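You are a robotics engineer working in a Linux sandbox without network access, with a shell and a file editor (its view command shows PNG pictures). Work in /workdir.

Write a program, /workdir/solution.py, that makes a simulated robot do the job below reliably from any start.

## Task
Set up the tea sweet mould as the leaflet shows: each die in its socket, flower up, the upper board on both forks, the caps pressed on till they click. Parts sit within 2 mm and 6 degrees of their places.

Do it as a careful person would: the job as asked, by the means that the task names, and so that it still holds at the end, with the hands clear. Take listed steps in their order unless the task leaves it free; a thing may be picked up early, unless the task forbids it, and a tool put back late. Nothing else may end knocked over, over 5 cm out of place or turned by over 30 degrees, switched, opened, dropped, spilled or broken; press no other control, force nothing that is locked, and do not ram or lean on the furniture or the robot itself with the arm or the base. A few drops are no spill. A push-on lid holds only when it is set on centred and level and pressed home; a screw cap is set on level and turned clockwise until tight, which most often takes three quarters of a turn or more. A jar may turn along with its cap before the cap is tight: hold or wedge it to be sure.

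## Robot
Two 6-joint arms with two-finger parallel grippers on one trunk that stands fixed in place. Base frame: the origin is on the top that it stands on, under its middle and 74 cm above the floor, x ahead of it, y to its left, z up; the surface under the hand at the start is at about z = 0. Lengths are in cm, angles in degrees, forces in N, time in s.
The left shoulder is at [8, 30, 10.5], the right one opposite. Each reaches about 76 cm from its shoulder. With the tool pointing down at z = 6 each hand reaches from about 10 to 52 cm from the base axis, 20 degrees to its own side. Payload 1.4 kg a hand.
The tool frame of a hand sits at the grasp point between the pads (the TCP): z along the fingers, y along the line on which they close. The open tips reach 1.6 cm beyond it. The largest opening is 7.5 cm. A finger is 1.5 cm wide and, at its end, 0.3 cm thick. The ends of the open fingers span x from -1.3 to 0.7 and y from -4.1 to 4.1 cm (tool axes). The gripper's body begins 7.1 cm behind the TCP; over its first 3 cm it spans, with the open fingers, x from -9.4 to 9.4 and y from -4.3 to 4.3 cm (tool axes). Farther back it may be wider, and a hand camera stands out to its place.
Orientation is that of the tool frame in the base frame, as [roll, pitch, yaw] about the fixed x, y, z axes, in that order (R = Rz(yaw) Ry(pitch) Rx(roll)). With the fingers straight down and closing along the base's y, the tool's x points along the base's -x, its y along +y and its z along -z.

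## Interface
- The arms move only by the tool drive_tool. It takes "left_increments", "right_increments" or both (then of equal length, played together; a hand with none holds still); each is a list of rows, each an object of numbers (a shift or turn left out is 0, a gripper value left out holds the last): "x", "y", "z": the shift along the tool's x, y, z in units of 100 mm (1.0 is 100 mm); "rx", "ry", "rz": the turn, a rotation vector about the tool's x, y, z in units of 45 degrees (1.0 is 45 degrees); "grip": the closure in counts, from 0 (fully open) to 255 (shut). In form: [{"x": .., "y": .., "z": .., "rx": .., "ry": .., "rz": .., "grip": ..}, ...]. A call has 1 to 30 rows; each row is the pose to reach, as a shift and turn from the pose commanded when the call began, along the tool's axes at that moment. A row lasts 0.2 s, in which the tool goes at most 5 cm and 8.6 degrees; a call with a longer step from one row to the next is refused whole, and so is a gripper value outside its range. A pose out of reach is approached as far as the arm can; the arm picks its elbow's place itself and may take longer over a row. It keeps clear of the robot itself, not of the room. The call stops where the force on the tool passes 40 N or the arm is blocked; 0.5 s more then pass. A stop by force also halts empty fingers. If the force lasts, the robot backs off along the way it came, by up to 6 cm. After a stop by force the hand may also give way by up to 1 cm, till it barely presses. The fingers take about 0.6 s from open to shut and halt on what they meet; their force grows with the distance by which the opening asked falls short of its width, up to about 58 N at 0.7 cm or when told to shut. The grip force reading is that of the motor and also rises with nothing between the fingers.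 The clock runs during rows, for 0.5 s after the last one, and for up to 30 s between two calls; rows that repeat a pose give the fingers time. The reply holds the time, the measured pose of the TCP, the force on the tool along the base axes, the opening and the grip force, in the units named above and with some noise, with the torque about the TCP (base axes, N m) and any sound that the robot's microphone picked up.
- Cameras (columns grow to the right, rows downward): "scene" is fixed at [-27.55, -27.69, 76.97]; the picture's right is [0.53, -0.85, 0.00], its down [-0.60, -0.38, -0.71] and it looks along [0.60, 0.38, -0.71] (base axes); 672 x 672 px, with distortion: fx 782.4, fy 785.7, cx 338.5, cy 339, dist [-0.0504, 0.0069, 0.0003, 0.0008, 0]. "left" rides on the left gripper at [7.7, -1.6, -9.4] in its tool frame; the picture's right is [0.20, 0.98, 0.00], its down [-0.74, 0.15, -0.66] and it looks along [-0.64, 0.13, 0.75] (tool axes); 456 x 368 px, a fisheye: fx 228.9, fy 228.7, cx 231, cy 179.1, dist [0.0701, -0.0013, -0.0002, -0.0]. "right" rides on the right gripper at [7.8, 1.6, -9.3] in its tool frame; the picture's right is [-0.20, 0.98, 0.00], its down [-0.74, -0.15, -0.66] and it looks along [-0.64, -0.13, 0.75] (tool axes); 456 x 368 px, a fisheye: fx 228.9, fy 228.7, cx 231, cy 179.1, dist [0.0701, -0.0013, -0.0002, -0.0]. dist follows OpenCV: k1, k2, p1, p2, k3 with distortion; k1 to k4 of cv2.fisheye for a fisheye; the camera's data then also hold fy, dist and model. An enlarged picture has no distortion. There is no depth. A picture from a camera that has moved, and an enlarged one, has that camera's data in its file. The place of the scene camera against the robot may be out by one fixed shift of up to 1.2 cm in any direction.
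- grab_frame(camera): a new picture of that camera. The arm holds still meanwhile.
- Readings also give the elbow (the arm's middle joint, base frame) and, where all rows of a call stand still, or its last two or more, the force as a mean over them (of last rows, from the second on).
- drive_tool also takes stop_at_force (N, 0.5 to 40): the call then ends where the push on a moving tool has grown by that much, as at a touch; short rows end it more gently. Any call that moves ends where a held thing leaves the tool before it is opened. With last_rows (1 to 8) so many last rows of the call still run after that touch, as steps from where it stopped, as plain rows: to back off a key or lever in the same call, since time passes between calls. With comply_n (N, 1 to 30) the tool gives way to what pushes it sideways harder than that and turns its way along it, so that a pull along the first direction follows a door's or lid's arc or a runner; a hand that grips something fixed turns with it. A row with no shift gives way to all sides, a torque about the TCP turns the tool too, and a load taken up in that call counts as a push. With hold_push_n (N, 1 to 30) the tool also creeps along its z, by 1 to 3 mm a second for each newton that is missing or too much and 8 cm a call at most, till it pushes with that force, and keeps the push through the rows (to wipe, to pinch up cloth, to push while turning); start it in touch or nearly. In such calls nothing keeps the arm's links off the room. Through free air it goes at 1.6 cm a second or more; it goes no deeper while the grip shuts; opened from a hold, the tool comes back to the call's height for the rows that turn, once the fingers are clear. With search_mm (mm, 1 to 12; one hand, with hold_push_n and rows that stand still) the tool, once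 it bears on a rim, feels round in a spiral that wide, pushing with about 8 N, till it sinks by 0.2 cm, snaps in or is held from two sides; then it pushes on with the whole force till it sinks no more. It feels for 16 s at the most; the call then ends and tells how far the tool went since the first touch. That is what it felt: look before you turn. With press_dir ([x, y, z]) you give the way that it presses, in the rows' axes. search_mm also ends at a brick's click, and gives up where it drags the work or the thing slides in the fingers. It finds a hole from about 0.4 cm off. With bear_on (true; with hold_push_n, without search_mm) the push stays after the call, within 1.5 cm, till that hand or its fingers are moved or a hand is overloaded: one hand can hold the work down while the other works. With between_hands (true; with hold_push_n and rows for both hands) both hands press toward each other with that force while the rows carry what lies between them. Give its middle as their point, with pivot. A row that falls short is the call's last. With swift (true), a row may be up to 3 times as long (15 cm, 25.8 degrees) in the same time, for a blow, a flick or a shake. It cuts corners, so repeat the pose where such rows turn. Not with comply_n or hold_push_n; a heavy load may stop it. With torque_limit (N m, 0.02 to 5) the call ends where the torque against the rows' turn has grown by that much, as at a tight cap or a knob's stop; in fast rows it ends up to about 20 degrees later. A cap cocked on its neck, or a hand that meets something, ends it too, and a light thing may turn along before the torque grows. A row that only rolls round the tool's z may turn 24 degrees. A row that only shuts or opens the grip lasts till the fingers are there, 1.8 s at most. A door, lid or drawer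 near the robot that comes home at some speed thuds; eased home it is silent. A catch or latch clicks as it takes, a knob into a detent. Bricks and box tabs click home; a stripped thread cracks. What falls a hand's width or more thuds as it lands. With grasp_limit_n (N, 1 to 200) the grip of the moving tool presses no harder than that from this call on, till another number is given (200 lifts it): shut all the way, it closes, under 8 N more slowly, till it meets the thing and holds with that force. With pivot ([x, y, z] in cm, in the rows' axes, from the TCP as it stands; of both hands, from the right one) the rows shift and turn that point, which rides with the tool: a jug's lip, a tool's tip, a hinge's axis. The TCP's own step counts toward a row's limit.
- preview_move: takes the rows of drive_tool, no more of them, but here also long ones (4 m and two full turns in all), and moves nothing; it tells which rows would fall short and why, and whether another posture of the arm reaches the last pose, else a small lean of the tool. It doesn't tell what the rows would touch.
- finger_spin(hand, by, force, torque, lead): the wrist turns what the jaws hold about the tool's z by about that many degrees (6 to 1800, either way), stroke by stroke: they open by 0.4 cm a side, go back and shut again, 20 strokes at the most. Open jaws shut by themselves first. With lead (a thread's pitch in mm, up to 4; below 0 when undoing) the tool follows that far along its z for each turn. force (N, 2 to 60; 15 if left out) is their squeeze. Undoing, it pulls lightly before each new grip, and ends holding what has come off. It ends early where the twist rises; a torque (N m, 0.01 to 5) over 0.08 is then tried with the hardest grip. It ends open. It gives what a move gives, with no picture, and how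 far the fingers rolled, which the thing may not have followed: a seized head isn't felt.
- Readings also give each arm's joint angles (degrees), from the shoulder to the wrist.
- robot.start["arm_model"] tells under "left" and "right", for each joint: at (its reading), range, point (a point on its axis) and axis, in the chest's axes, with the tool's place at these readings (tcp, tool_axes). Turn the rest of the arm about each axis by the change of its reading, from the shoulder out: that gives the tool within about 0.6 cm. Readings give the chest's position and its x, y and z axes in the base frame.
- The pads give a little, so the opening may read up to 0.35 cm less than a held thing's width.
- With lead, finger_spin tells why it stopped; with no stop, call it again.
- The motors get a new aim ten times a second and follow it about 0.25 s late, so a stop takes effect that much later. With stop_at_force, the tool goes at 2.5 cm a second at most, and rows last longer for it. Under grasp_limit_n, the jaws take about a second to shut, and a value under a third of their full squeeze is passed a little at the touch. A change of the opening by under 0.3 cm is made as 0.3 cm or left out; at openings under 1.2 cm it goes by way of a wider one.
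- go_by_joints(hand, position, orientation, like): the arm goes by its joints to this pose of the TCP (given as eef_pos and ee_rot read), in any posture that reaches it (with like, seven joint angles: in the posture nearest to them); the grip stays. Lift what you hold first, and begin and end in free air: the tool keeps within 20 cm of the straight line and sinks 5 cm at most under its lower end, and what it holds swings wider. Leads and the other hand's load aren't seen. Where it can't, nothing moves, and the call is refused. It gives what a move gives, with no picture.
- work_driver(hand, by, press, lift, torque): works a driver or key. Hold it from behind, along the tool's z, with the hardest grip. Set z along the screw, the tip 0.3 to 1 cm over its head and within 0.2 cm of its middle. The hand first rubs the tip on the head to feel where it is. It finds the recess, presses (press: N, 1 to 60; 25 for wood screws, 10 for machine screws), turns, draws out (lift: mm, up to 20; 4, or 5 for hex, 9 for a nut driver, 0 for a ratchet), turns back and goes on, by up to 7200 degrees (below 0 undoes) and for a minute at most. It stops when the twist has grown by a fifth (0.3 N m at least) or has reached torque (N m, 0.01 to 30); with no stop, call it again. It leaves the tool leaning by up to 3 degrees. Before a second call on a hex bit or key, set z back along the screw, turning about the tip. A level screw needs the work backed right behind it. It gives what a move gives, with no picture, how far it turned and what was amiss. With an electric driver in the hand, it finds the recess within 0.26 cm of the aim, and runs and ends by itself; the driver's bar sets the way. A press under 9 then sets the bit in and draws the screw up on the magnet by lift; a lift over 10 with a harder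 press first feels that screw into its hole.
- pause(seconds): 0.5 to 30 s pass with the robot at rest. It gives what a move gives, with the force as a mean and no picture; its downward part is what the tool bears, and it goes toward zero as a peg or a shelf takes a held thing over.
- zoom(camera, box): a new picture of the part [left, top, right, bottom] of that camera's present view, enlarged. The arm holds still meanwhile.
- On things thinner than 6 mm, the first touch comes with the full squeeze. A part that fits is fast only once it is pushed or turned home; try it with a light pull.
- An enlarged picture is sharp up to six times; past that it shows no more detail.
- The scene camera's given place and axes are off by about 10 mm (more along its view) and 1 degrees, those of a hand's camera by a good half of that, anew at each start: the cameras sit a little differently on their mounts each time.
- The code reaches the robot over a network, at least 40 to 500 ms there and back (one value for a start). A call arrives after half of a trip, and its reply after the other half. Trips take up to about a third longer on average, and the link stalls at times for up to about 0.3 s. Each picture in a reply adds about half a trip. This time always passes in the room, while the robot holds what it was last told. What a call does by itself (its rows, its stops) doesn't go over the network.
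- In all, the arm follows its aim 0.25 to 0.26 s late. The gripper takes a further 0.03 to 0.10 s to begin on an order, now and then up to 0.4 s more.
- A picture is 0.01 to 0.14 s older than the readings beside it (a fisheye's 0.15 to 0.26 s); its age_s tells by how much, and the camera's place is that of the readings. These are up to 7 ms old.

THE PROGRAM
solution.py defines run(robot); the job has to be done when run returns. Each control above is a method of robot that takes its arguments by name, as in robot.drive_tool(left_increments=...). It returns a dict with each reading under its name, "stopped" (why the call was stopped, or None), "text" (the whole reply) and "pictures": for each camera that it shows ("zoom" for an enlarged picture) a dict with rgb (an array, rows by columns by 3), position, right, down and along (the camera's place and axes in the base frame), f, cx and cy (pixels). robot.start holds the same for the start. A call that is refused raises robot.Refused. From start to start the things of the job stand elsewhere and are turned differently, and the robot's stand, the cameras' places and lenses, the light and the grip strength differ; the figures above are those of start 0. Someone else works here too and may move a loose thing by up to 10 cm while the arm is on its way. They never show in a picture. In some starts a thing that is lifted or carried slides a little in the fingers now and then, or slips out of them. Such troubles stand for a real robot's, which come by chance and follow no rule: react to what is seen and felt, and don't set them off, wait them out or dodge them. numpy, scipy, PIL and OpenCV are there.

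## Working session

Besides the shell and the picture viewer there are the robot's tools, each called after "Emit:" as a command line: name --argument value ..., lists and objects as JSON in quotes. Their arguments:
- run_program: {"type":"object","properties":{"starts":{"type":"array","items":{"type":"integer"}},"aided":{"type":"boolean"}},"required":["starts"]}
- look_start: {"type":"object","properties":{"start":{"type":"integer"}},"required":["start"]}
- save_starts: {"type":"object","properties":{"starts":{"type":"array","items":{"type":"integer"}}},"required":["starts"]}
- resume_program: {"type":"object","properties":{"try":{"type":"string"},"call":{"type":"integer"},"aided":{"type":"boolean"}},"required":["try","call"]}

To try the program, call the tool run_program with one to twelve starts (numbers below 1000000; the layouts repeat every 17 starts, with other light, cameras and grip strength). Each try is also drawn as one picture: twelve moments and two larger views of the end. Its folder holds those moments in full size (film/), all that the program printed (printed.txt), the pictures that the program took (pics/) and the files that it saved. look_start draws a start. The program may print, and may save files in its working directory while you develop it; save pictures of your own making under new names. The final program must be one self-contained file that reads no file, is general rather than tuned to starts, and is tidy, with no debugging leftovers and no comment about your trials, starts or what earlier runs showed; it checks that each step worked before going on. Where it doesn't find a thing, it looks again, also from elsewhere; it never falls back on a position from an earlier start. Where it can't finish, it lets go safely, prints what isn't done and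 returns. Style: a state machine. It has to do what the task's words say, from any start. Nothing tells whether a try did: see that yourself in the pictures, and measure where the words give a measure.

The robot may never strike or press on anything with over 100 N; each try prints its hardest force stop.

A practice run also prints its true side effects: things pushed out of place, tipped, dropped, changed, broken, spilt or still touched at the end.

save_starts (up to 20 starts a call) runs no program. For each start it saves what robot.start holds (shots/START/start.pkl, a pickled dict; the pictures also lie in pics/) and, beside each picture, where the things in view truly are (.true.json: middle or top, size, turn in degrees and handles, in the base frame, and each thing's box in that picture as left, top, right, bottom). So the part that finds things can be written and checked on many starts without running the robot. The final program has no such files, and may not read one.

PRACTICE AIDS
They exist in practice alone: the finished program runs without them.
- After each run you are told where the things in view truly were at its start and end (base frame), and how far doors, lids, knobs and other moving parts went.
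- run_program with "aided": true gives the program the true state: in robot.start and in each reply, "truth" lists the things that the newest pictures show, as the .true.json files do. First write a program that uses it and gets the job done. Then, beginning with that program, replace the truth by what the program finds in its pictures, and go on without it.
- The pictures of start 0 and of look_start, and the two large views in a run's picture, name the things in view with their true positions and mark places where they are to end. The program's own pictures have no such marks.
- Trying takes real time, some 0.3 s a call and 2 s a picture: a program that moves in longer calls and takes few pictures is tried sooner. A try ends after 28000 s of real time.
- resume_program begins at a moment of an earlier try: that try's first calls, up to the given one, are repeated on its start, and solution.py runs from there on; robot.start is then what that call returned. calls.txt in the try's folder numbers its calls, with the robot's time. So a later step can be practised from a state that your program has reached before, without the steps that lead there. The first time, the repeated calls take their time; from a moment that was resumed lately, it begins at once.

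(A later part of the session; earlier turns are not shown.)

Emit:
run_program --starts '[3,7,8,9,11,13,15,16]' --aided true

```text
start 3: the program ran to its end; ended at 1109 s after 642 calls; force stops 0; side effects: none; picture: runs/026_start3/film.png
truly, at the start (base frame, cm): lower die board middle [39.3, -3.4, 4.3], turned -87.0 degrees; round sweet die middle [30.8, 9.6, 2.0], turned 167.0 degrees; square sweet die middle [49.4, 15.3, 2.0], turned 165.0 degrees; oval sweet die middle [51.0, -2.5, 2.0], turned 13.0 degrees; hexagonal sweet die middle [57.7, 17.7, 2.0], turned -178.0 degrees; diamond sweet die middle [21.4, 17.1, 2.0], turned 162.0 degrees; upper cup board middle [15.4, -4.8, 1.2], turned -82.0 degrees; spacer fork middle [47.1, -29.7, 0.8], turned -77.0 degrees; spacer fork middle [34.1, -33.5, 0.8], turned 35.0 degrees; red post cap middle [27.9, -1.8, 1.1], turned -73.0 degrees; red post cap middle [29.6, -15.1, 1.1], turned 54.0 degrees; sweet mould leaflet middle [65.5, -9.0, 13.3], turned -91.0 degrees
truly, at the end (base frame, cm): lower die board middle [39.1, -3.7, 4.3], turned -86.0 degrees; round sweet die middle [38.5, 5.9, 4.6], turned 162.0 degrees; square sweet die middle [38.8, 1.1, 4.6], turned -175.0 degrees; oval sweet die middle [39.1, -3.7, 4.6], turned 94.0 degrees; hexagonal sweet die middle [39.5, -8.5, 4.6], turned 94.0 degrees; diamond sweet die middle [39.8, -13.2, 4.6], turned 94.0 degrees; upper cup board middle [39.1, -3.7, 6.4], turned -86.0 degrees; spacer fork middle [38.0, 12.2, 4.4], turned 95.0 degrees; spacer fork middle [40.2, -19.6, 4.4], turned -86.0 degrees; red post cap middle [40.2, -17.9, 8.7], turned -124.0 degrees; red post cap middle [38.1, 10.6, 8.7], turned 97.0 degrees

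start 7: the program ran to its end; ended at 854 s after 582 calls; force stops 0; side effects: none; picture: runs/026_start7/film.png
truly, at the start (base frame, cm): lower die board middle [45.2, -20.9, 4.3], turned 123.0 degrees; round sweet die middle [29.4, 4.2, 2.0], turned 80.0 degrees; square sweet die middle [23.7, 8.8, 2.0], turned 152.0 degrees; oval sweet die middle [13.5, -25.1, 2.0], turned -50.0 degrees; hexagonal sweet die middle [17.6, -5.4, 2.0], turned 46.0 degrees; diamond sweet die middle [38.2, 5.7, 2.0], turned 32.0 degrees; upper cup board middle [29.6, -25.9, 1.2], turned -70.0 degrees; spacer fork middle [53.6, -14.1, 0.8], turned 128.0 degrees; spacer fork middle [60.3, -42.1, 0.8], turned 69.0 degrees; red post cap middle [46.9, -37.2, 1.1], turned 136.0 degrees; red post cap middle [38.1, -54.1, 1.1], turned -24.0 degrees; sweet mould leaflet middle [65.7, -4.5, 13.3], turned -46.0 degrees
truly, at the end (base frame, cm): lower die board middle [45.2, -20.9, 4.3], turned 123.0 degrees; round sweet die middle [50.5, -28.9, 4.6], turned 56.0 degrees; square sweet die middle [47.9, -24.9, 4.6], turned 123.0 degrees; oval sweet die middle [45.2, -20.9, 4.6], turned -57.0 degrees; hexagonal sweet die middle [42.5, -16.8, 4.6], turned 63.0 degrees; diamond sweet die middle [39.9, -12.9, 4.6], turned -57.0 degrees; upper cup board middle [45.2, -20.9, 6.4], turned 123.0 degrees; spacer fork middle [36.4, -7.6, 4.4], turned 124.0 degrees; spacer fork middle [54.1, -34.4, 4.4], turned -57.0 degrees; red post cap middle [46.9, -37.2, 1.1], turned 136.0 degrees; red post cap middle [37.3, -8.9, 8.7], turned 44.0 degrees
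Not done: the fork by the round die is not in its place.
Not done: the cap by the round die is not in its place.

start 8: the program ran to its end; ended at 1252 s after 696 calls; force stops 0; side effects: none; picture: runs/026_start8/film.png
truly, at the start (base frame, cm): lower die board middle [36.4, -9.4, 4.3], turned -51.0 degrees; round sweet die middle [13.2, -10.7, 2.0], turned 178.0 degrees; square sweet die middle [13.1, 4.9, 2.0], turned 73.0 degrees; oval sweet die middle [19.4, 27.1, 2.0], turned 171.0 degrees; hexagonal sweet die middle [27.3, 27.1, 2.0], turned -150.0 degrees; diamond sweet die middle [5.9, -7.4, 2.0], turned -141.0 degrees; upper cup board middle [26.2, -16.3, 1.2], turned -58.0 degrees; spacer fork middle [17.5, -27.7, 0.8], turned 130.0 degrees; spacer fork middle [45.1, -53.8, 0.8], turned 134.0 degrees; red post cap middle [33.4, -41.5, 1.1], turned -135.0 degrees; red post cap middle [54.7, -35.5, 1.1], turned -155.0 degrees; sweet mould leaflet middle [49.1, 9.2, 13.3], turned -54.0 degrees
truly, at the end (base frame, cm): lower die board middle [36.3, -9.4, 4.3], turned -51.0 degrees; round sweet die middle [30.3, -1.9, 4.6], turned -141.0 degrees; square sweet die middle [33.3, -5.6, 4.6], turned 39.0 degrees; diamond sweet die middle [42.4, -16.9, 4.6], turned 129.0 degrees; upper cup board middle [36.4, -9.4, 6.4], turned -51.0 degrees; spacer fork middle [46.3, -21.8, 4.4], turned -51.0 degrees; spacer fork middle [26.4, 3.0, 4.4], turned 129.0 degrees; red post cap middle [27.4, 1.8, 8.7], turned -58.0 degrees; red post cap middle [45.3, -20.5, 8.7], turned -135.0 degrees

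start 9: the program ran to its end; ended at 828 s after 579 calls; force stops 0; side effects: none; picture: runs/026_start9/film.png
truly, at the start (base frame, cm): lower die board middle [38.4, -0.6, 4.3], turned 129.0 degrees; round sweet die middle [20.0, 4.0, 2.0], turned -174.0 degrees; square sweet die middle [21.0, 14.0, 2.0], turned -14.0 degrees; oval sweet die middle [10.5, -1.3, 2.0], turned 53.0 degrees; hexagonal sweet die middle [6.0, -9.9, 2.0], turned 35.0 degrees; diamond sweet die middle [26.0, 21.3, 2.0], turned 50.0 degrees; upper cup board middle [30.7, -18.7, 1.2], turned 152.0 degrees; spacer fork middle [33.2, -47.7, 0.8], turned 121.0 degrees; spacer fork middle [54.8, -19.2, 0.8], turned 1.0 degrees; red post cap middle [62.3, -36.9, 1.1], turned -157.0 degrees; red post cap middle [47.6, -39.6, 1.1], turned -152.0 degrees; sweet mould leaflet middle [54.5, 15.4, 13.3], turned -44.0 degrees
truly, at the end (base frame, cm): lower die board middle [38.4, -0.7, 4.3], turned 129.0 degrees; round sweet die middle [44.5, -8.1, 4.6], turned 39.0 degrees; square sweet die middle [41.5, -4.4, 4.6], turned -51.0 degrees; oval sweet die middle [38.4, -0.7, 4.6], turned -51.0 degrees; hexagonal sweet die middle [35.4, 3.1, 4.6], turned -51.0 degrees; diamond sweet die middle [32.4, 6.8, 4.6], turned -51.0 degrees; upper cup board middle [38.4, -0.6, 6.4], turned 129.0 degrees; spacer fork middle [28.1, 12.1, 4.4], turned 128.0 degrees; spacer fork middle [48.7, -13.5, 4.4], turned -51.0 degrees; red post cap middle [62.3, -36.9, 1.1], turned -157.0 degrees; red post cap middle [47.4, -11.8, 8.7], turned -108.0 degrees
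Not done: the fork by the diamond die is not in its place.
Not done: the cap by the diamond die is not in its place.
Not done: the fork by the round die is not in its place.

start 11: the program ran to its end; ended at 795 s after 558 calls; force stops 0; side effects: none; picture: runs/026_start11/film.png
truly, at the start (base frame, cm): lower die board middle [35.4, 1.4, 4.3], turned -95.0 degrees; round sweet die middle [14.4, 35.1, 2.0], turned 103.0 degrees; square sweet die middle [38.0, 25.4, 2.0], turned -75.0 degrees; oval sweet die middle [14.3, 18.8, 2.0], turned 174.0 degrees; hexagonal sweet die middle [26.5, 40.7, 2.0], turned 41.0 degrees; diamond sweet die middle [14.1, 5.4, 2.0], turned -78.0 degrees; upper cup board middle [26.6, 1.3, 1.2], turned -95.0 degrees; spacer fork middle [45.9, 4.7, 0.8], turned 99.0 degrees; spacer fork middle [40.9, -22.6, 0.8], turned 46.0 degrees; red post cap middle [26.9, -19.8, 1.1], turned 143.0 degrees; red post cap middle [24.6, -31.5, 1.1], turned 75.0 degrees; sweet mould leaflet middle [61.9, -0.9, 13.3], turned -102.0 degrees
truly, at the end (base frame, cm): lower die board middle [35.4, 1.4, 4.3], turned -95.0 degrees; round sweet die middle [36.1, 10.9, 4.6], turned 108.0 degrees; square sweet die middle [35.7, 6.1, 4.6], turned 176.0 degrees; oval sweet die middle [35.4, 1.4, 4.6], turned 86.0 degrees; hexagonal sweet die middle [35.0, -3.4, 4.6], turned -35.0 degrees; diamond sweet die middle [34.6, -8.2, 4.6], turned 85.0 degrees; upper cup board middle [35.3, 1.3, 6.4], turned -95.0 degrees; spacer fork middle [36.6, 17.2, 4.4], turned 85.0 degrees; spacer fork middle [34.1, -14.6, 4.4], turned -95.0 degrees; red post cap middle [34.2, -12.9, 8.7], turned 135.0 degrees; red post cap middle [24.6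, -31.5, 1.1], turned 75.0 degrees
Not done: the fork by the diamond die is not in its place.
Not done: the cap by the round die is not in its place.

start 13: the program ran to its end; ended at 946 s after 611 calls; force stops 0; side effects: none; picture: runs/026_start13/film.png
truly, at the start (base frame, cm): lower die board middle [40.6, 8.8, 4.3], turned -94.0 degrees; round sweet die middle [32.2, 24.8, 2.0], turned 66.0 degrees; square sweet die middle [53.6, 33.5, 2.0], turned 162.0 degrees; oval sweet die middle [31.3, 36.0, 2.0], turned -68.0 degrees; hexagonal sweet die middle [26.7, 21.7, 2.0], turned -97.0 degrees; diamond sweet die middle [39.7, 39.8, 2.0], turned -149.0 degrees; upper cup board middle [19.2, 3.2, 1.2], turned -59.0 degrees; spacer fork middle [37.8, -30.2, 0.8], turned 179.0 degrees; spacer fork middle [24.2, -27.8, 0.8], turned 134.0 degrees; red post cap middle [27.8, -36.1, 1.1], turned -59.0 degrees; red post cap middle [33.1, -20.1, 1.1], turned 52.0 degrees; sweet mould leaflet middle [62.1, 7.5, 13.3], turned -98.0 degrees
truly, at the end (base frame, cm): lower die board middle [40.5, 8.8, 4.3], turned -95.0 degrees; round sweet die middle [41.3, 18.4, 4.6], turned 40.0 degrees; square sweet die middle [40.9, 13.6, 4.6], turned 175.0 degrees; oval sweet die middle [40.5, 8.9, 4.6], turned -95.0 degrees; hexagonal sweet die middle [40.0, 4.1, 4.6], turned -155.0 degrees; diamond sweet die middle [39.7, -0.7, 4.6], turned 85.0 degrees; upper cup board middle [40.5, 8.8, 6.4], turned -95.0 degrees; spacer fork middle [39.2, -7.0, 4.4], turned -95.0 degrees; spacer fork middle [41.9, 24.7, 4.4], turned 85.0 degrees; red post cap middle [39.3, -5.4, 8.7], turned -4.0 degrees; red post cap middle [41.7, 23.1, 8.7], turned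 114.0 degrees

start 15: the program ran to its end; ended at 747 s after 599 calls; force stops 0; side effects: none; picture: runs/026_start15/film.png
truly, at the start (base frame, cm): lower die board middle [48.7, -12.3, 4.3], turned -47.0 degrees; round sweet die middle [17.6, -27.6, 2.0], turned 85.0 degrees; square sweet die middle [35.2, 6.8, 2.0], turned 89.0 degrees; oval sweet die middle [37.0, 13.2, 2.0], turned -146.0 degrees; hexagonal sweet die middle [16.2, -11.3, 2.0], turned -100.0 degrees; diamond sweet die middle [47.0, -24.4, 2.0], turned 117.0 degrees; upper cup board middle [35.0, -23.2, 1.2], turned -46.0 degrees; spacer fork middle [49.8, -42.6, 0.8], turned -159.0 degrees; spacer fork middle [40.0, -55.3, 0.8], turned -112.0 degrees; red post cap middle [53.6, -48.6, 1.1], turned 16.0 degrees; red post cap middle [34.5, -36.5, 1.1], turned 19.0 degrees; sweet mould leaflet middle [64.9, -3.2, 13.3], turned -53.0 degrees
truly, at the end (base frame, cm): lower die board middle [48.6, -12.3, 4.3], turned -47.0 degrees; round sweet die middle [42.1, -5.3, 4.6], turned 110.0 degrees; square sweet die middle [45.4, -8.8, 4.6], turned 43.0 degrees; oval sweet die middle [48.6, -12.3, 4.6], turned 133.0 degrees; hexagonal sweet die middle [51.9, -15.8, 4.6], turned -107.0 degrees; diamond sweet die middle [55.1, -19.4, 4.6], turned 133.0 degrees; upper cup board middle [48.6, -12.3, 6.4], turned -47.0 degrees; spacer fork middle [59.6, -24.3, 4.4], turned -47.0 degrees; spacer fork middle [37.8, -0.7, 4.4], turned 133.0 degrees; red post cap middle [53.6, -48.6, 1.1], turned 16.0 degrees; red post cap middle [38.9, -1.8, 8.7], turned 102.0 degrees
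Not done: the fork by the diamond die is not in its place.
Not done: the cap by the diamond die is not in its place.

start 16: the program ran to its end; ended at 1047 s after 690 calls; force stops 0; side effects: none; picture: runs/026_start16/film.png
truly, at the start (base frame, cm): lower die board middle [38.0, -1.3, 4.3], turned -78.0 degrees; round sweet die middle [45.9, 29.7, 2.0], turned 0.0 degrees; square sweet die middle [44.7, 3.8, 2.0], turned -111.0 degrees; oval sweet die middle [9.3, 11.5, 2.0], turned 145.0 degrees; hexagonal sweet die middle [24.7, 34.1, 2.0], turned -153.0 degrees; diamond sweet die middle [32.3, 26.2, 2.0], turned 116.0 degrees; upper cup board middle [24.7, -1.2, 1.2], turned -63.0 degrees; spacer fork middle [47.3, -21.2, 0.8], turned -174.0 degrees; spacer fork middle [23.5, -22.5, 0.8], turned 24.0 degrees; red post cap middle [51.0, -30.8, 1.1], turned 18.0 degrees; red post cap middle [30.6, -22.1, 1.1], turned 44.0 degrees; sweet mould leaflet middle [61.0, -4.9, 13.3], turned -75.0 degrees
truly, at the end (base frame, cm): lower die board middle [38.0, -1.4, 4.3], turned -77.0 degrees; round sweet die middle [35.9, 8.0, 4.6], turned -32.0 degrees; square sweet die middle [37.0, 3.3, 4.6], turned -167.0 degrees; oval sweet die middle [38.0, -1.4, 4.6], turned -78.0 degrees; hexagonal sweet die middle [39.0, -6.1, 4.6], turned 42.0 degrees; diamond sweet die middle [40.1, -10.8, 4.6], turned 102.0 degrees; upper cup board middle [38.0, -1.4, 6.4], turned -77.0 degrees; spacer fork middle [34.6, 14.1, 4.4], turned 102.0 degrees; spacer fork middle [41.5, -16.9, 4.4], turned -78.0 degrees; red post cap middle [34.9, 12.6, 8.7], turned 77.0 degrees; red post cap middle [41.1, -15.4, 8.7], turned 49.0 degrees
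```

```bash
cd /workdir && ls runs | tail -3 && wc -l parts/*.py && for s in 7 9 11 15; do echo == $s; ./n $s | grep -E "PLAN|JUDGED fork|SETBACK|slide" | tail -12 | cut -c1-220; done
```

```text
026_start7
026_start8
026_start9
   178 parts/a_kin.py
   356 parts/b_shapes.py
   263 parts/c_vision.py
   142 parts/d_belief.py
   325 parts/e_world.py
   189 parts/f_plan.py
   155 parts/g_arm.py
   102 parts/h_moves.py
   488 parts/i_job.py
  2198 total
== 7
446 663s JUDGED fork by the diamond die True 0.54 [4.9 0.4 -0.1 -0.1 -0.1 0.2]
446 663s PLAN upper board right 1.79 upper board 14.95
513 745s JUDGED fork by the round die True 0.36 [3.2 -0.5 0.1 0.0 -0.1 -0.1]
517 750s JUDGED fork by the diamond die True 0.49 [4.4 0.4 -0.1 -0.1 -0.1 0.4]
517 750s PLAN cap 2 right 0.41 cap by the diamond die 10.00
552 801s JUDGED fork by the round die True 2.61 [3.7 -0.5 0.1 0.0 -0.1 -0.2]
557 810s JUDGED fork by the diamond die True 3.21 [4.5 0.6 -0.1 -0.1 -0.1 0.5]
558 810s PLAN fork 1 left inf slide 0
558 810s PLAN fork 2 left 7.22 slide 0
574 839s STATE slide
580 846s JUDGED fork by the diamond die True 0.62 [0.9 0.6 0.3 -0.3 0.0 0.4]
580 846s PLAN fork 1 left inf slide 0
== 9
532 740s JUDGED fork by the diamond die True 3.50 [4.9 0.0 -0.3 -0.1 -0.1 -0.3]
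532 740s SETBACK the fork by the diamond die is not in its place
540 758s JUDGED fork by the round die None 4.65 [6.5 -0.6 0.1 -0.0 -0.1 -0.9]
546 772s JUDGED fork by the diamond die None 3.54 [5.0 0.1 -0.3 -0.2 -0.0 -0.2]
546 772s PLAN fork 1 left 13.70 slide 0
558 788s STATE slide
564 795s JUDGED fork by the diamond die True 4.46 [6.2 -0.0 -0.2 -0.0 0.0 -0.5]
564 795s SETBACK the fork by the diamond die is not in its place
572 811s JUDGED fork by the round die True 4.66 [6.5 -0.6 0.1 -0.0 -0.1 -0.9]
578 822s JUDGED fork by the diamond die True 4.24 [5.9 -0.1 -0.2 0.0 0.1 -0.5]
578 822s PLAN fork 1 left 17.95 slide 0
578 822s PLAN fork 2 left inf slide 0
== 11
509 721s JUDGED fork by the diamond die True 3.42 [4.8 -0.0 0.1 0.1 -0.1 0.1]
510 721s PLAN fork 1 right 6.05 slide 0
520 735s STATE slide
526 742s JUDGED fork by the diamond die True 1.33 [1.9 -0.7 0.0 0.1 -0.1 -0.1]
526 742s SETBACK the fork by the diamond die is not in its place
534 756s JUDGED fork by the round die True 2.65 [3.7 -0.3 -0.1 -0.1 0.1 0.1]
539 766s JUDGED fork by the diamond die True 1.32 [1.8 -0.5 0.1 0.1 0.0 -0.2]
540 766s PLAN fork 1 right 7.83 slide 0
540 766s PLAN fork 2 left 5.32 slide 0
551 784s STATE slide
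557 790s JUDGED fork by the round die True 0.66 [0.9 0.2 -0.6 0.1 0.6 -0.5]
557 790s PLAN fork 1 right 7.83 slide 0
== 15
548 673s PLAN fork 1 left inf slide 0
548 673s PLAN fork 2 right 6.30 slide 0
558 685s STATE slide
564 692s JUDGED fork by the round die None 3.16 [4.4 0.5 -0.1 0.1 0.5 0.3]
564 692s SETBACK the fork by the round die is not in its place
571 705s JUDGED fork by the round die None 3.16 [4.4 0.5 -0.1 0.1 0.5 0.3]
576 709s JUDGED fork by the diamond die True 3.17 [4.4 -0.3 0.1 0.1 -0.1 0.1]
576 709s PLAN fork 1 left inf slide 0
576 709s PLAN fork 2 left 7.39 slide 0
591 732s STATE slide
597 739s JUDGED fork by the round die True 0.25 [0.3 0.5 0.2 -0.3 -0.6 0.4]
597 739s PLAN fork 1 left inf slide 0
```

```bash
cd /workdir && cat parts/i_job.py
```

```text
# ---------------------------------------------------------------- the job

MOST_SETBACKS = 14


class Job:
    """The state machine. Each state is a method that does one step, checks it and returns the next state."""

    def __init__(self, robot):
        self.world = World(robot)
        self.belief, self.lower = self.world.belief, self.world.lower
        self.arms = {hand: Arm(self.world, hand) for hand in HANDS}
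        self.move = None
        self.setbacks = 0
        self.after_setback = self.prepare
        self.checked_step = STEPS['fork']  # the mould is inspected before any step of the leaflet after this one

    def run(self):
        state = self.prepare
        while state:
            note('STATE', state.__name__)  # dev
            try:
                state = state()
            except (Setback, self.world.robot.Refused, np.linalg.LinAlgError) as trouble:
                note('SETBACK', trouble)  # dev
                self.setbacks += 1
                if self.setbacks == MOST_SETBACKS:
                    print(f'Giving up: {trouble}.')
                state = {3: self.abandon, 4: None}.get(self.setbacks - MOST_SETBACKS, self.recover)
        for seat in self.open_seats():
            print(f'Not done: the {seat.name} is not in its place.')

    # states

    def prepare(self):
        """Swings the arms out of the way and finds where their cameras sit."""
        for hand, arm in self.arms.items():
            raised = arm.q - np.array([0, 14, 0, 0, 0, 0]) * DEG
            aside = parked(hand) - np.array([10 * SIDE[hand] * (self.setbacks % 5), 0, 0, 0, 0, 0]) * DEG
            drawn_in = aside + np.array([0, -8, 8, 0, 0, 0]) * DEG
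            arm.follow([arm.q, raised, np.r_[arm.q[0], drawn_in[1:]], drawn_in, aside], 3.8)
            arm.anchor()
            arm.grip(4.0)
            if not self.world.see_fingers(hand):
                raise Setback(f'the {hand} fingers don\'t show')
            arm.grip(OPEN)
        self.after_setback = self.survey
        return self.survey

    def survey(self):
        """Finds all things, and lets both hands see the lower board from far and near."""
        self.find([self.world.leaflet, self.lower])
        board = apply(self.world.pose(self.lower), self.lower.shape.skin)
        for hand in HANDS:
            for distance, slope in ((38, 50), (24, 70)):
                self.look_from(hand, board, distance, slope, self.lower)
                self.world.scan(self.world.grab(hand))
        self.find(self.world.things)
        self.after_setback = self.choose
        return self.choose

    def inspect(self):
        """Looks at both halves of the mould, to see whether it and all that is on it still sit in their places."""
        world = self.world
        self.find(world.things)
        covered = DIES if world.upper.seat else ()
        for end in (-1, 1):
            points = apply(world.pose(self.lower), np.linspace((end * 2, 0, 10), (end * 19, 0, 10), 6))
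            view = world.grab(self.look_at(points, 22, 60))
            view.enlarged = world.enlarge(view, apply(inv(self.belief.pose(view.frame)), points - 6 * UP))
            if not world.track(self.lower, view):
                self.lose(self.lower)
                raise Setback('the lower board has moved')
            for thing in world.things:
                if self.on_mould(thing) and thing.kind not in covered and end * self.on_board(thing)[0, 3] > -1:
                    self.judge(thing, world.track(thing, view, closely=thing is not world.upper))
        self.checked_step = max(self.step(), STEPS['fork'])
        return self.choose

    def choose(self):
        """Picks the next move: first for what lies loose on the mould, then the easiest of the leaflet's step."""
        world, step = self.world, self.step()
        self.move = None
        if step > self.checked_step:
            return self.inspect
        self.find(world.things)
        wanted = [thing for thing in world.loose() if STEPS.get(thing.kind) == step]
        strays = [thing for thing in world.things if self.on_mould(thing)
                  and (not thing.seat or thing is world.upper and step < STEPS['upper'])]
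        for thing in filter(self.short_of_post, wanted):
            move = plan_move(world, thing, [self.nearest_seat(thing)])
            note('PLAN', move.thing.name, move.hand, move.cost, 'slide', 0)  # dev
            if np.isfinite(move.cost) and len(thing.failures) % 3 < 2:
                self.move, move.sliding = move, True
                return self.approach
        if not self.open_seats() or any(thing.clicked for thing in world.things) and step < STEPS['cap']:
            return self.finish

        def plan(thing, regrasp=False):
            seats = [seat for seat in SEATS if seat.kind == thing.kind and seat in self.open_seats() + [thing.seat]]
            return plan_move(world, thing, seats, thing in wanted, regrasp)

        for things in (strays, wanted):
            for move in sorted(map(plan, things), key=lambda move: move.cost):
                move = move if move.cost < REGRASP_COST + 4 else plan(move.thing, regrasp=True)
                note('PLAN', move.thing.name, move.hand, move.cost, getattr(move.target, 'name', 'table'), 180 - tilt_of(self.world.pose(move.thing) @ move.grasp) / DEG)  # dev
                if np.isfinite(move.cost):
                    self.move = move
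                    return self.approach
                move.thing.impasses += 1
        self.lose(wanted[0])
        raise Setback(f'the {wanted[0].name} can\'t be reached')

    def approach(self):
        """Brings the open fingers over the thing, looks whether all is still as planned, and comes down."""
        world, arm, thing = self.world, self.arm, self.move.thing
        planned = world.pose(thing)
        self.make_way(arm.hand)
        arm.grip(self.move.width + PICK_SPARE)
        arm.travel(self.belief.joints(arm.hand, self.over_thing(HOVER)))
        view = world.grab(arm.hand)
        thing.known = bool(world.track(thing, view, closely=True))
        world.puzzles = []
        world.scan(view, planned[:3, 3])
        if not thing.known or world.travelled(thing, planned) > 2:
            world.puzzles.append(planned[:3, 3])
            raise Setback(f'the {thing.name} is not where it was')
        arm.glide(self.over_thing(HOVER - 1))
        arm.learn()
        if not world.track(thing, world.grab(arm.hand), closely=True):
            self.lose(thing)
            raise Setback(f'the {thing.name} is not where it was')
        tools = self.over_thing(0)[None]
        if np.isinf(Space(world, arm.hand, thing).effort(tools, np.array([world.gap[arm.hand]]), [], True)[0]):
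            raise Setback(f'there is no room to grip the {thing.name}')
        thing.may_have_fallen = True
        arm.glide(tools[0])
        return self.take

    def take(self):
        """Grips the thing, lifts it and sees how it sits in the fingers."""
        world, arm, thing, width = self.world, self.arm, self.move.thing, self.move.width
        if world.track(thing, world.grab(arm.hand)) is False:
            self.lose(thing)
            raise Setback(f'the {thing.name} is not between the fingers')
        for leeway in (0.13, 0.16, 0.2, 0.3, 0.4):
            note('grasp error', tw(inv(self.over_thing(0)) @ arm.tool))  # dev
            miss = norm(self.over_thing(0)[:3, 3] - arm.tool[:3, 3])
            if miss < leeway:
                break
            if miss < 0.6:
                arm.learn()
            arm.glide(self.over_thing(0))
        else:
            raise Setback(f'the fingers don\'t get round the {thing.name}')
        arm.grip(width + 0.6, width, width - 0.6, 0)
        note('gap', world.gap[arm.hand], width)  # dev
        if abs(world.gap[arm.hand] - width) > 0.6:
            self.lose(thing)
            raise Setback(f'the fingers missed the {thing.name}')
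        thing.seat = None
        self.belief.attach(thing.name, arm.hand, spread(0.2, 3, pose(thing.shape.middle)))
        if self.move.sliding:
            return self.slide
        arm.lift(HOVER)
        arm.learn()
        if not world.track(thing, world.grab(arm.hand), closely=True):
            raise Setback(f'the {thing.name} doesn\'t show in the fingers')
        note('in hand', tw(self.belief.pose(thing.name, arm.hand) @ self.move.grasp))  # dev
        return self.carry if isinstance(self.move.target, Seat) else self.set_down

    def carry(self):
        """Takes the thing over its seat."""
        arm, thing, seat = self.arm, self.move.thing, self.move.target
        board = self.world.pose(self.lower)
        lifts = seat.lifts(board)
        goal = self.easiest(board @ seat.place @ thing.shape.symmetries, lifts)
        arm.travel(self.belief.joints(arm.hand, pose(lifts[-1]) @ goal @ self.belief.pose(arm.hand, thing.name)), 2.8)
        arm.learn()
        if thing is self.world.upper:  # it hides the mould from the hand that holds it
            self.call_witnesses()
        self.watch()
        return self.insert

    def insert(self):
        """Lines the thing up by sight and lowers it in stages. If it sticks, more cameras watch the next attempt."""
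        seat = self.move.target
        for attempt in range(4):
            if attempt:
                self.arm.lift(max(seat.way[1, 2] - self.heights().min(), 0.5))
                self.call_witnesses()
                self.watch()
            if self.align(seat.way[1]) and all(map(self.sink, seat.way[2:])):
                return {'fork': self.slide, 'cap': self.press}.get(seat.kind, self.release)
        raise Setback(f'the {seat.name} doesn\'t go in')

    def slide(self):
        """Slides the fork up to its post: lightly, unless the upper board lies on it."""
        place = self.world.pose(self.lower) @ self.move.target.place
        force = 5.5 if self.world.upper.seat else 2.5
        forces = np.outer((0, 0.4, 0.8, 1, 1, 0.4, 0), -force * place[:3, 0]) - UP
        self.arm.push(place[:3, 3], forces, most_travel=force / 2)
        return self.release

    def press(self):
        """Presses the cap straight down, harder and harder, until it clicks."""
        arm, thing = self.arm, self.move.thing
        for force in (14, 20, 26, 31, 35):
            if not arm.clicked:
                arm.push(self.world.pose(thing)[:3, 3], np.outer((0.6, 0.7, 0.8, 0.9, 1, 1, 1, 0.7, 0.4), -force * UP))
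                note('PRESSED', force, arm.clicked)  # dev
        if not arm.clicked:
            raise Setback(f'the {self.move.target.name} doesn\'t click')
        thing.clicked = True
        return self.release

    def release(self):
        """Lets go, and sees whether the thing stays in its place."""
        thing, seat = self.move.thing, self.move.target
        self.let_go(self.lower.name)
        self.judge(thing, self.watch())
        if thing.seat is not seat:
            raise Setback(f'the {seat.name} is not in its place')
        return self.choose

    def set_down(self):
        """Puts the thing on the table and finds it there anew."""
        world, arm, thing = self.world, self.arm, self.move.thing
        goal = self.easiest(self.move.target @ thing.shape.symmetries, [HOVER * UP])
        self.make_way(arm.hand)
        arm.travel(self.belief.joints(arm.hand, shift(z=HOVER) @ goal @ self.belief.pose(arm.hand, thing.name)), 2.8)
        world.track(thing, world.grab(arm.hand), closely=True)
        for height in (0.8, -0.2):
            arm.learn()
            arm.glide(shift(z=height) @ goal @ self.belief.pose(arm.hand, thing.name), 0.7)
        self.let_go(None)
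        self.lose(thing)
        world.scan(world.grab(arm.hand), goal[:3, 3])
        return self.choose if self.setbacks < MOST_SETBACKS else self.finish

    def recover(self):
        """Frees the hand after a setback. What it still holds goes back on the table."""
        if self.move:
            world, arm, thing = self.world, self.arm, self.move.thing
            thing.failures.append((arm.hand, arm.q))
            world.read(world.robot.pause(seconds=1.5))
            held = world.holder(thing)
            if held or arm.adrift or self.on_mould(thing):
                self.checked_step = 0
            if held and world.gap[arm.hand] < SHUT:
                self.lose(thing)
            elif held and (self.move.sliding or thing.kind == 'cap' and arm.clicked):
                thing.clicked = thing.kind == 'cap'
                self.let_go(self.lower.name)
            elif held:
                self.rise()
                spots = np.reshape(table_spots(world, thing), (-1, 1, 4, 4))
                self.move.target = self.easiest((spots @ thing.shape.symmetries).reshape(-1, 4, 4), [HOVER * UP])
                return self.set_down
            arm.grip(world.gap[arm.hand] + 0.6)
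            move, self.move = self.move, None
            self.rise(self.arms[move.hand])
            arm.grip(OPEN)
        return self.after_setback if self.setbacks < MOST_SETBACKS else self.finish

    def abandon(self):
        """The last resort: lowers what the hand still holds until it rests on something, and lets go."""
        if self.move and self.world.holder(self.move.thing):
            arm, before = self.arm, math.inf
            while before - arm.tool[2, 3] > 0.4:
                before = arm.tool[2, 3]
                arm.glide(shift(z=-0.8) @ arm.tool)
            self.let_go(None)
        return self.finish

    def finish(self):
        """Takes both hands clear."""
        self.make_way(None)

    # what the states share

    @property
    def arm(self):
        return self.arms[self.move.hand]

    def open_seats(self):
        return [seat for seat in SEATS if all(thing.seat is not seat for thing in self.world.things)]

    def step(self):
        return min((STEPS[seat.kind] for seat in self.open_seats()), default=math.inf)

    def on_board(self, thing):
        return self.belief.pose(thing.name, self.lower.name)

    def on_mould(self, thing):
        if not thing.known or thing.kind not in STEPS:
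            return False
        points = apply(self.on_board(thing), thing.shape.skin)
        return ((abs(points[:, :2]) < self.lower.shape.outline.max(0) - 0.3).all(1) & (points[:, 2] > BOARD_TOP)).any()

    def nearest_seat(self, thing):
        T = self.on_board(thing)
        return min((seat for seat in SEATS if seat.kind == thing.kind), key=lambda seat: seat.misfit(T))

    def short_of_post(self, thing):
        """Whether the thing is a fork that lies between its rails and only has to slide further in."""
        seat, T = self.nearest_seat(thing), self.on_board(thing)
        return thing.kind == 'fork' and any(seat.misfit(T @ shift(-x)) < 1 for x in np.arange(0, 1.2, 0.1))

    def judge(self, thing, seen):
        """Notes in which seat, if any, a thing sits that has just been looked for."""
        if seen is False and not thing.clicked:
            self.lose(thing)
            return
        seat, T = self.nearest_seat(thing), self.on_board(thing)
        note('JUDGED', seat.name, seen, seat.misfit(T), tw(seat.misplacement(T)))  # dev
        sits = thing.clicked if thing.kind == 'cap' else seat.misfit(T) < (1.4 if thing.seat else 1)
        thing.seat = seat if sits else None
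        if sits:
            along = 0.25 if thing.kind == 'fork' else 0.05
            play = np.array([along, 0.05, 0.01, 0.001, 0.001, 0.06 / thing.shape.radius])
            off = seat.misplacement(T)
            turned = inv(seat.place @ off) @ T
            self.belief.set(thing.name, seat.place @ from_twist(np.clip(twist(off), -play, play)) @ turned,
                            spread(play[:3], play[3:] / DEG), self.lower.name)

    def lose(self, thing):
        """Forgets where a thing is. The search for it begins where it was."""
        self.world.puzzles = [self.world.pose(thing)[:3, 3]]
        thing.known, thing.seat = False, None

    def make_way(self, hand):
        """Parks the empty hands other than this one."""
        for other in HANDS:
            if other != hand and not self.world.laden(other):
                self.arms[other].travel(parked(other))

    def rise(self, arm=None):
        arm = arm or self.arm
        for _ in range(2):
            if Space(self.world, arm.hand).clearance(arm.q[None])[0] < 1.5 or arm.tool[2, 3] < 7:
                arm.lift(3)

    def look_from(self, hand, points, distance, slope, thing=None):
        self.make_way(hand)
        space = Space(self.world, hand)
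        blockers = self.world.blockers(None, thing, [OTHER[hand]])
        for q in space.viewpoints(points, blockers, distance, slope * DEG)[:3]:
            path = space.route(q)
            if path is not None:
                self.arms[hand].cross(path)
                return True
        return False

    def look_at(self, points, distance, slope):
        """Brings the nearer hand's camera to the points, else the other's, and tells which."""
        for hand in HANDS[::1 if points[:, 1].mean() > 0 else -1]:
            if self.look_from(hand, points, distance, slope):
                break
        return hand

    def find(self, things):
        """Looks until these things are known: where something odd showed, from afar, and where no look has reached."""
        world = self.world
        spots, unseen = world.puzzles[:2] + [None], world.table_grid()
        for _ in range(30):
            world.puzzles = []
            if all(thing.known for thing in things):
                return
            if not len(unseen):
                unseen = world.table_grid()
                for thing in things:
                    thing.may_have_fallen |= not thing.known
            company = (norm(unseen[:, None] - unseen) < NEAR).sum(1)
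            spot = spots.pop(0) if spots else unseen[np.argmax(company / norm(unseen - (30, 0, 30)) ** 2)]
            if spot is None:
                self.make_way(None)
                view = world.grab('scene')
            else:
                view = world.grab(self.look_at(np.r_[spot[:2], 2][None], 28, world.random.uniform(50, 75)))
                unseen = unseen[norm(unseen - spot) > 9]
            world.scan(view)
            unseen = world.unseen(view, unseen)
            if spot is None:
                spots = world.puzzles[:4] + spots
        raise Setback('not everything is to be found')

    def over_thing(self, height):
        """The tool's pose at this height over the planned grasp."""
        tool = self.world.pose(self.move.thing) @ self.move.grasp
        return pose(height * unit(UP - tool[:3, 1] * tool[2, 1])) @ tool

    def easiest(self, poses, lifts):
        """Of these poses of the held thing, the one that the hand reaches best."""
        hand, thing = self.move.hand, self.move.thing
        gaps = np.full(len(poses), self.move.width + 0.5)
        effort = Space(self.world, hand, thing).effort(poses @ self.belief.pose(hand, thing.name), gaps, lifts, True)
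        if not np.isfinite(effort).any():
            raise Setback(f'the {thing.name} sits badly in the fingers')
        return poses[effort.argmin()]

    def let_go(self, support):
        """Opens the fingers a little and takes the hand up."""
        arm, thing = self.arm, self.move.thing
        gap = self.world.gap[arm.hand]
        arm.ease()
        self.belief.attach(thing.name, support, spread(0.1, 3 / thing.shape.radius))
        arm.grip(gap + 0.2, gap + RELEASE_SPARE, gap + RELEASE_SPARE)
        arm.lift(3, 0.8)

    def call_witnesses(self):
        """Lets the scene camera and the other hand watch the thing go in as well."""
        move, world, other = self.move, self.world, OTHER[self.move.hand]
        ends = np.array([world.pose(move.thing), world.pose(self.lower) @ move.target.place])
        points = np.vstack(apply(ends, move.thing.shape.skin[::3]))
        move.cameras = [move.hand, 'scene']
        if self.look_from(other, points, 22, world.random.uniform(30, 45), move.thing):
            move.cameras.insert(1, other)

    def watch(self):
        """Looks at the mould and at the thing in work, and tells whether that shows."""
        world, thing, seen = self.world, self.move.thing, []
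        points = np.vstack([thing.shape.middle + 4.2 * np.r_[np.eye(3), -np.eye(3)], thing.shape.skin])
        self.belief.loosen(thing.name, spread(0.02, 1 / thing.shape.radius))
        for view in map(world.grab, self.move.cameras):
            view.enlarged = world.enlarge(view, apply(self.belief.pose(thing.name, view.frame), points))
            if world.track(self.lower, view) is False:
                raise Setback('the lower board is not where it was')
            seen.append(world.track(thing, view))
        return any(seen) or seen[0]

    def heights(self):
        """Of the foot of the thing in work over its seat, all round."""
        return self.move.target.foot_shifts(self.on_board(self.move.thing))[:, 2]

    def tool_for(self, offset):
        """The tool's pose that holds the thing at this shift from its seat."""
        seat = self.move.target
        place = self.world.pose(self.lower) @ seat.place
        return place @ pose(offset) @ inv(place @ seat.misplacement(self.on_board(self.move.thing))) @ self.arm.tool

    def align(self, offset):
        """Brings the thing through free air to this shift from its seat, by sight. Gives False if it is hindered."""
        def error():
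            return norm((self.move.target.foot_shifts(self.on_board(self.move.thing)) - offset) * (1, 1, 0.3)).max()

        board = self.world.pose(self.lower)
        for look in range(4):
            for _ in range(3):
                self.arm.glide(self.tool_for(offset), 0.7)
                note('  nudge', error(), tw(inv(pose(offset)) @ self.move.target.misplacement(self.on_board(self.move.thing))))  # dev
                if self.heights().mean() > offset[2] + 0.8:
                    return False
                self.arm.learn()
                if error() < 0.09:
                    break
            self.watch()
            note('align', error(), tw(inv(pose(offset)) @ self.move.target.misplacement(self.on_board(self.move.thing))))  # dev
            if self.world.travelled(self.lower, board) > 1:
                return False
            if error() < 0.12 + 0.03 * look:
                break
        return True

    def sink(self, offset):
        """Lowers the thing to this shift from its seat, and tells whether it got there."""
        self.arm.glide(self.tool_for(offset), 0.45)
        self.watch()
        note('INSERTED' if offset[2] < 0 else 'sunk', self.move.target.name, tw(self.move.target.misplacement(self.on_board(self.move.thing))))  # dev
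        if self.heights().max() > offset[2] + 0.5 and not self.arm.clicked:
            if offset[2] < 0:
                self.wiggle(math.inf)
            elif 'scene' in self.move.cameras:
                self.wiggle(1.4)
        return self.heights().max() < offset[2] + 0.58 or self.arm.clicked

    def wiggle(self, most_travel):
        """Helps a thing that has caught on with a light circling push."""
        time = np.linspace(0, 1, 25)
        circle = 2.2 * np.minimum(6 * np.minimum(time, 1 - time), 1) * np.exp(6j * math.pi * time)
        self.arm.push(self.world.pose(self.move.thing)[:3, 3], np.c_[circle.real, circle.imag, -4 - 3 * time],
                      np.outer(30 * np.sin(4 * math.pi * time), UP), most_travel)
        self.watch()
        note('WIGGLED', self.move.target.name, tw(self.move.target.misplacement(self.on_board(self.move.thing))))  # dev


def run(robot):
    Job(robot).run()
```

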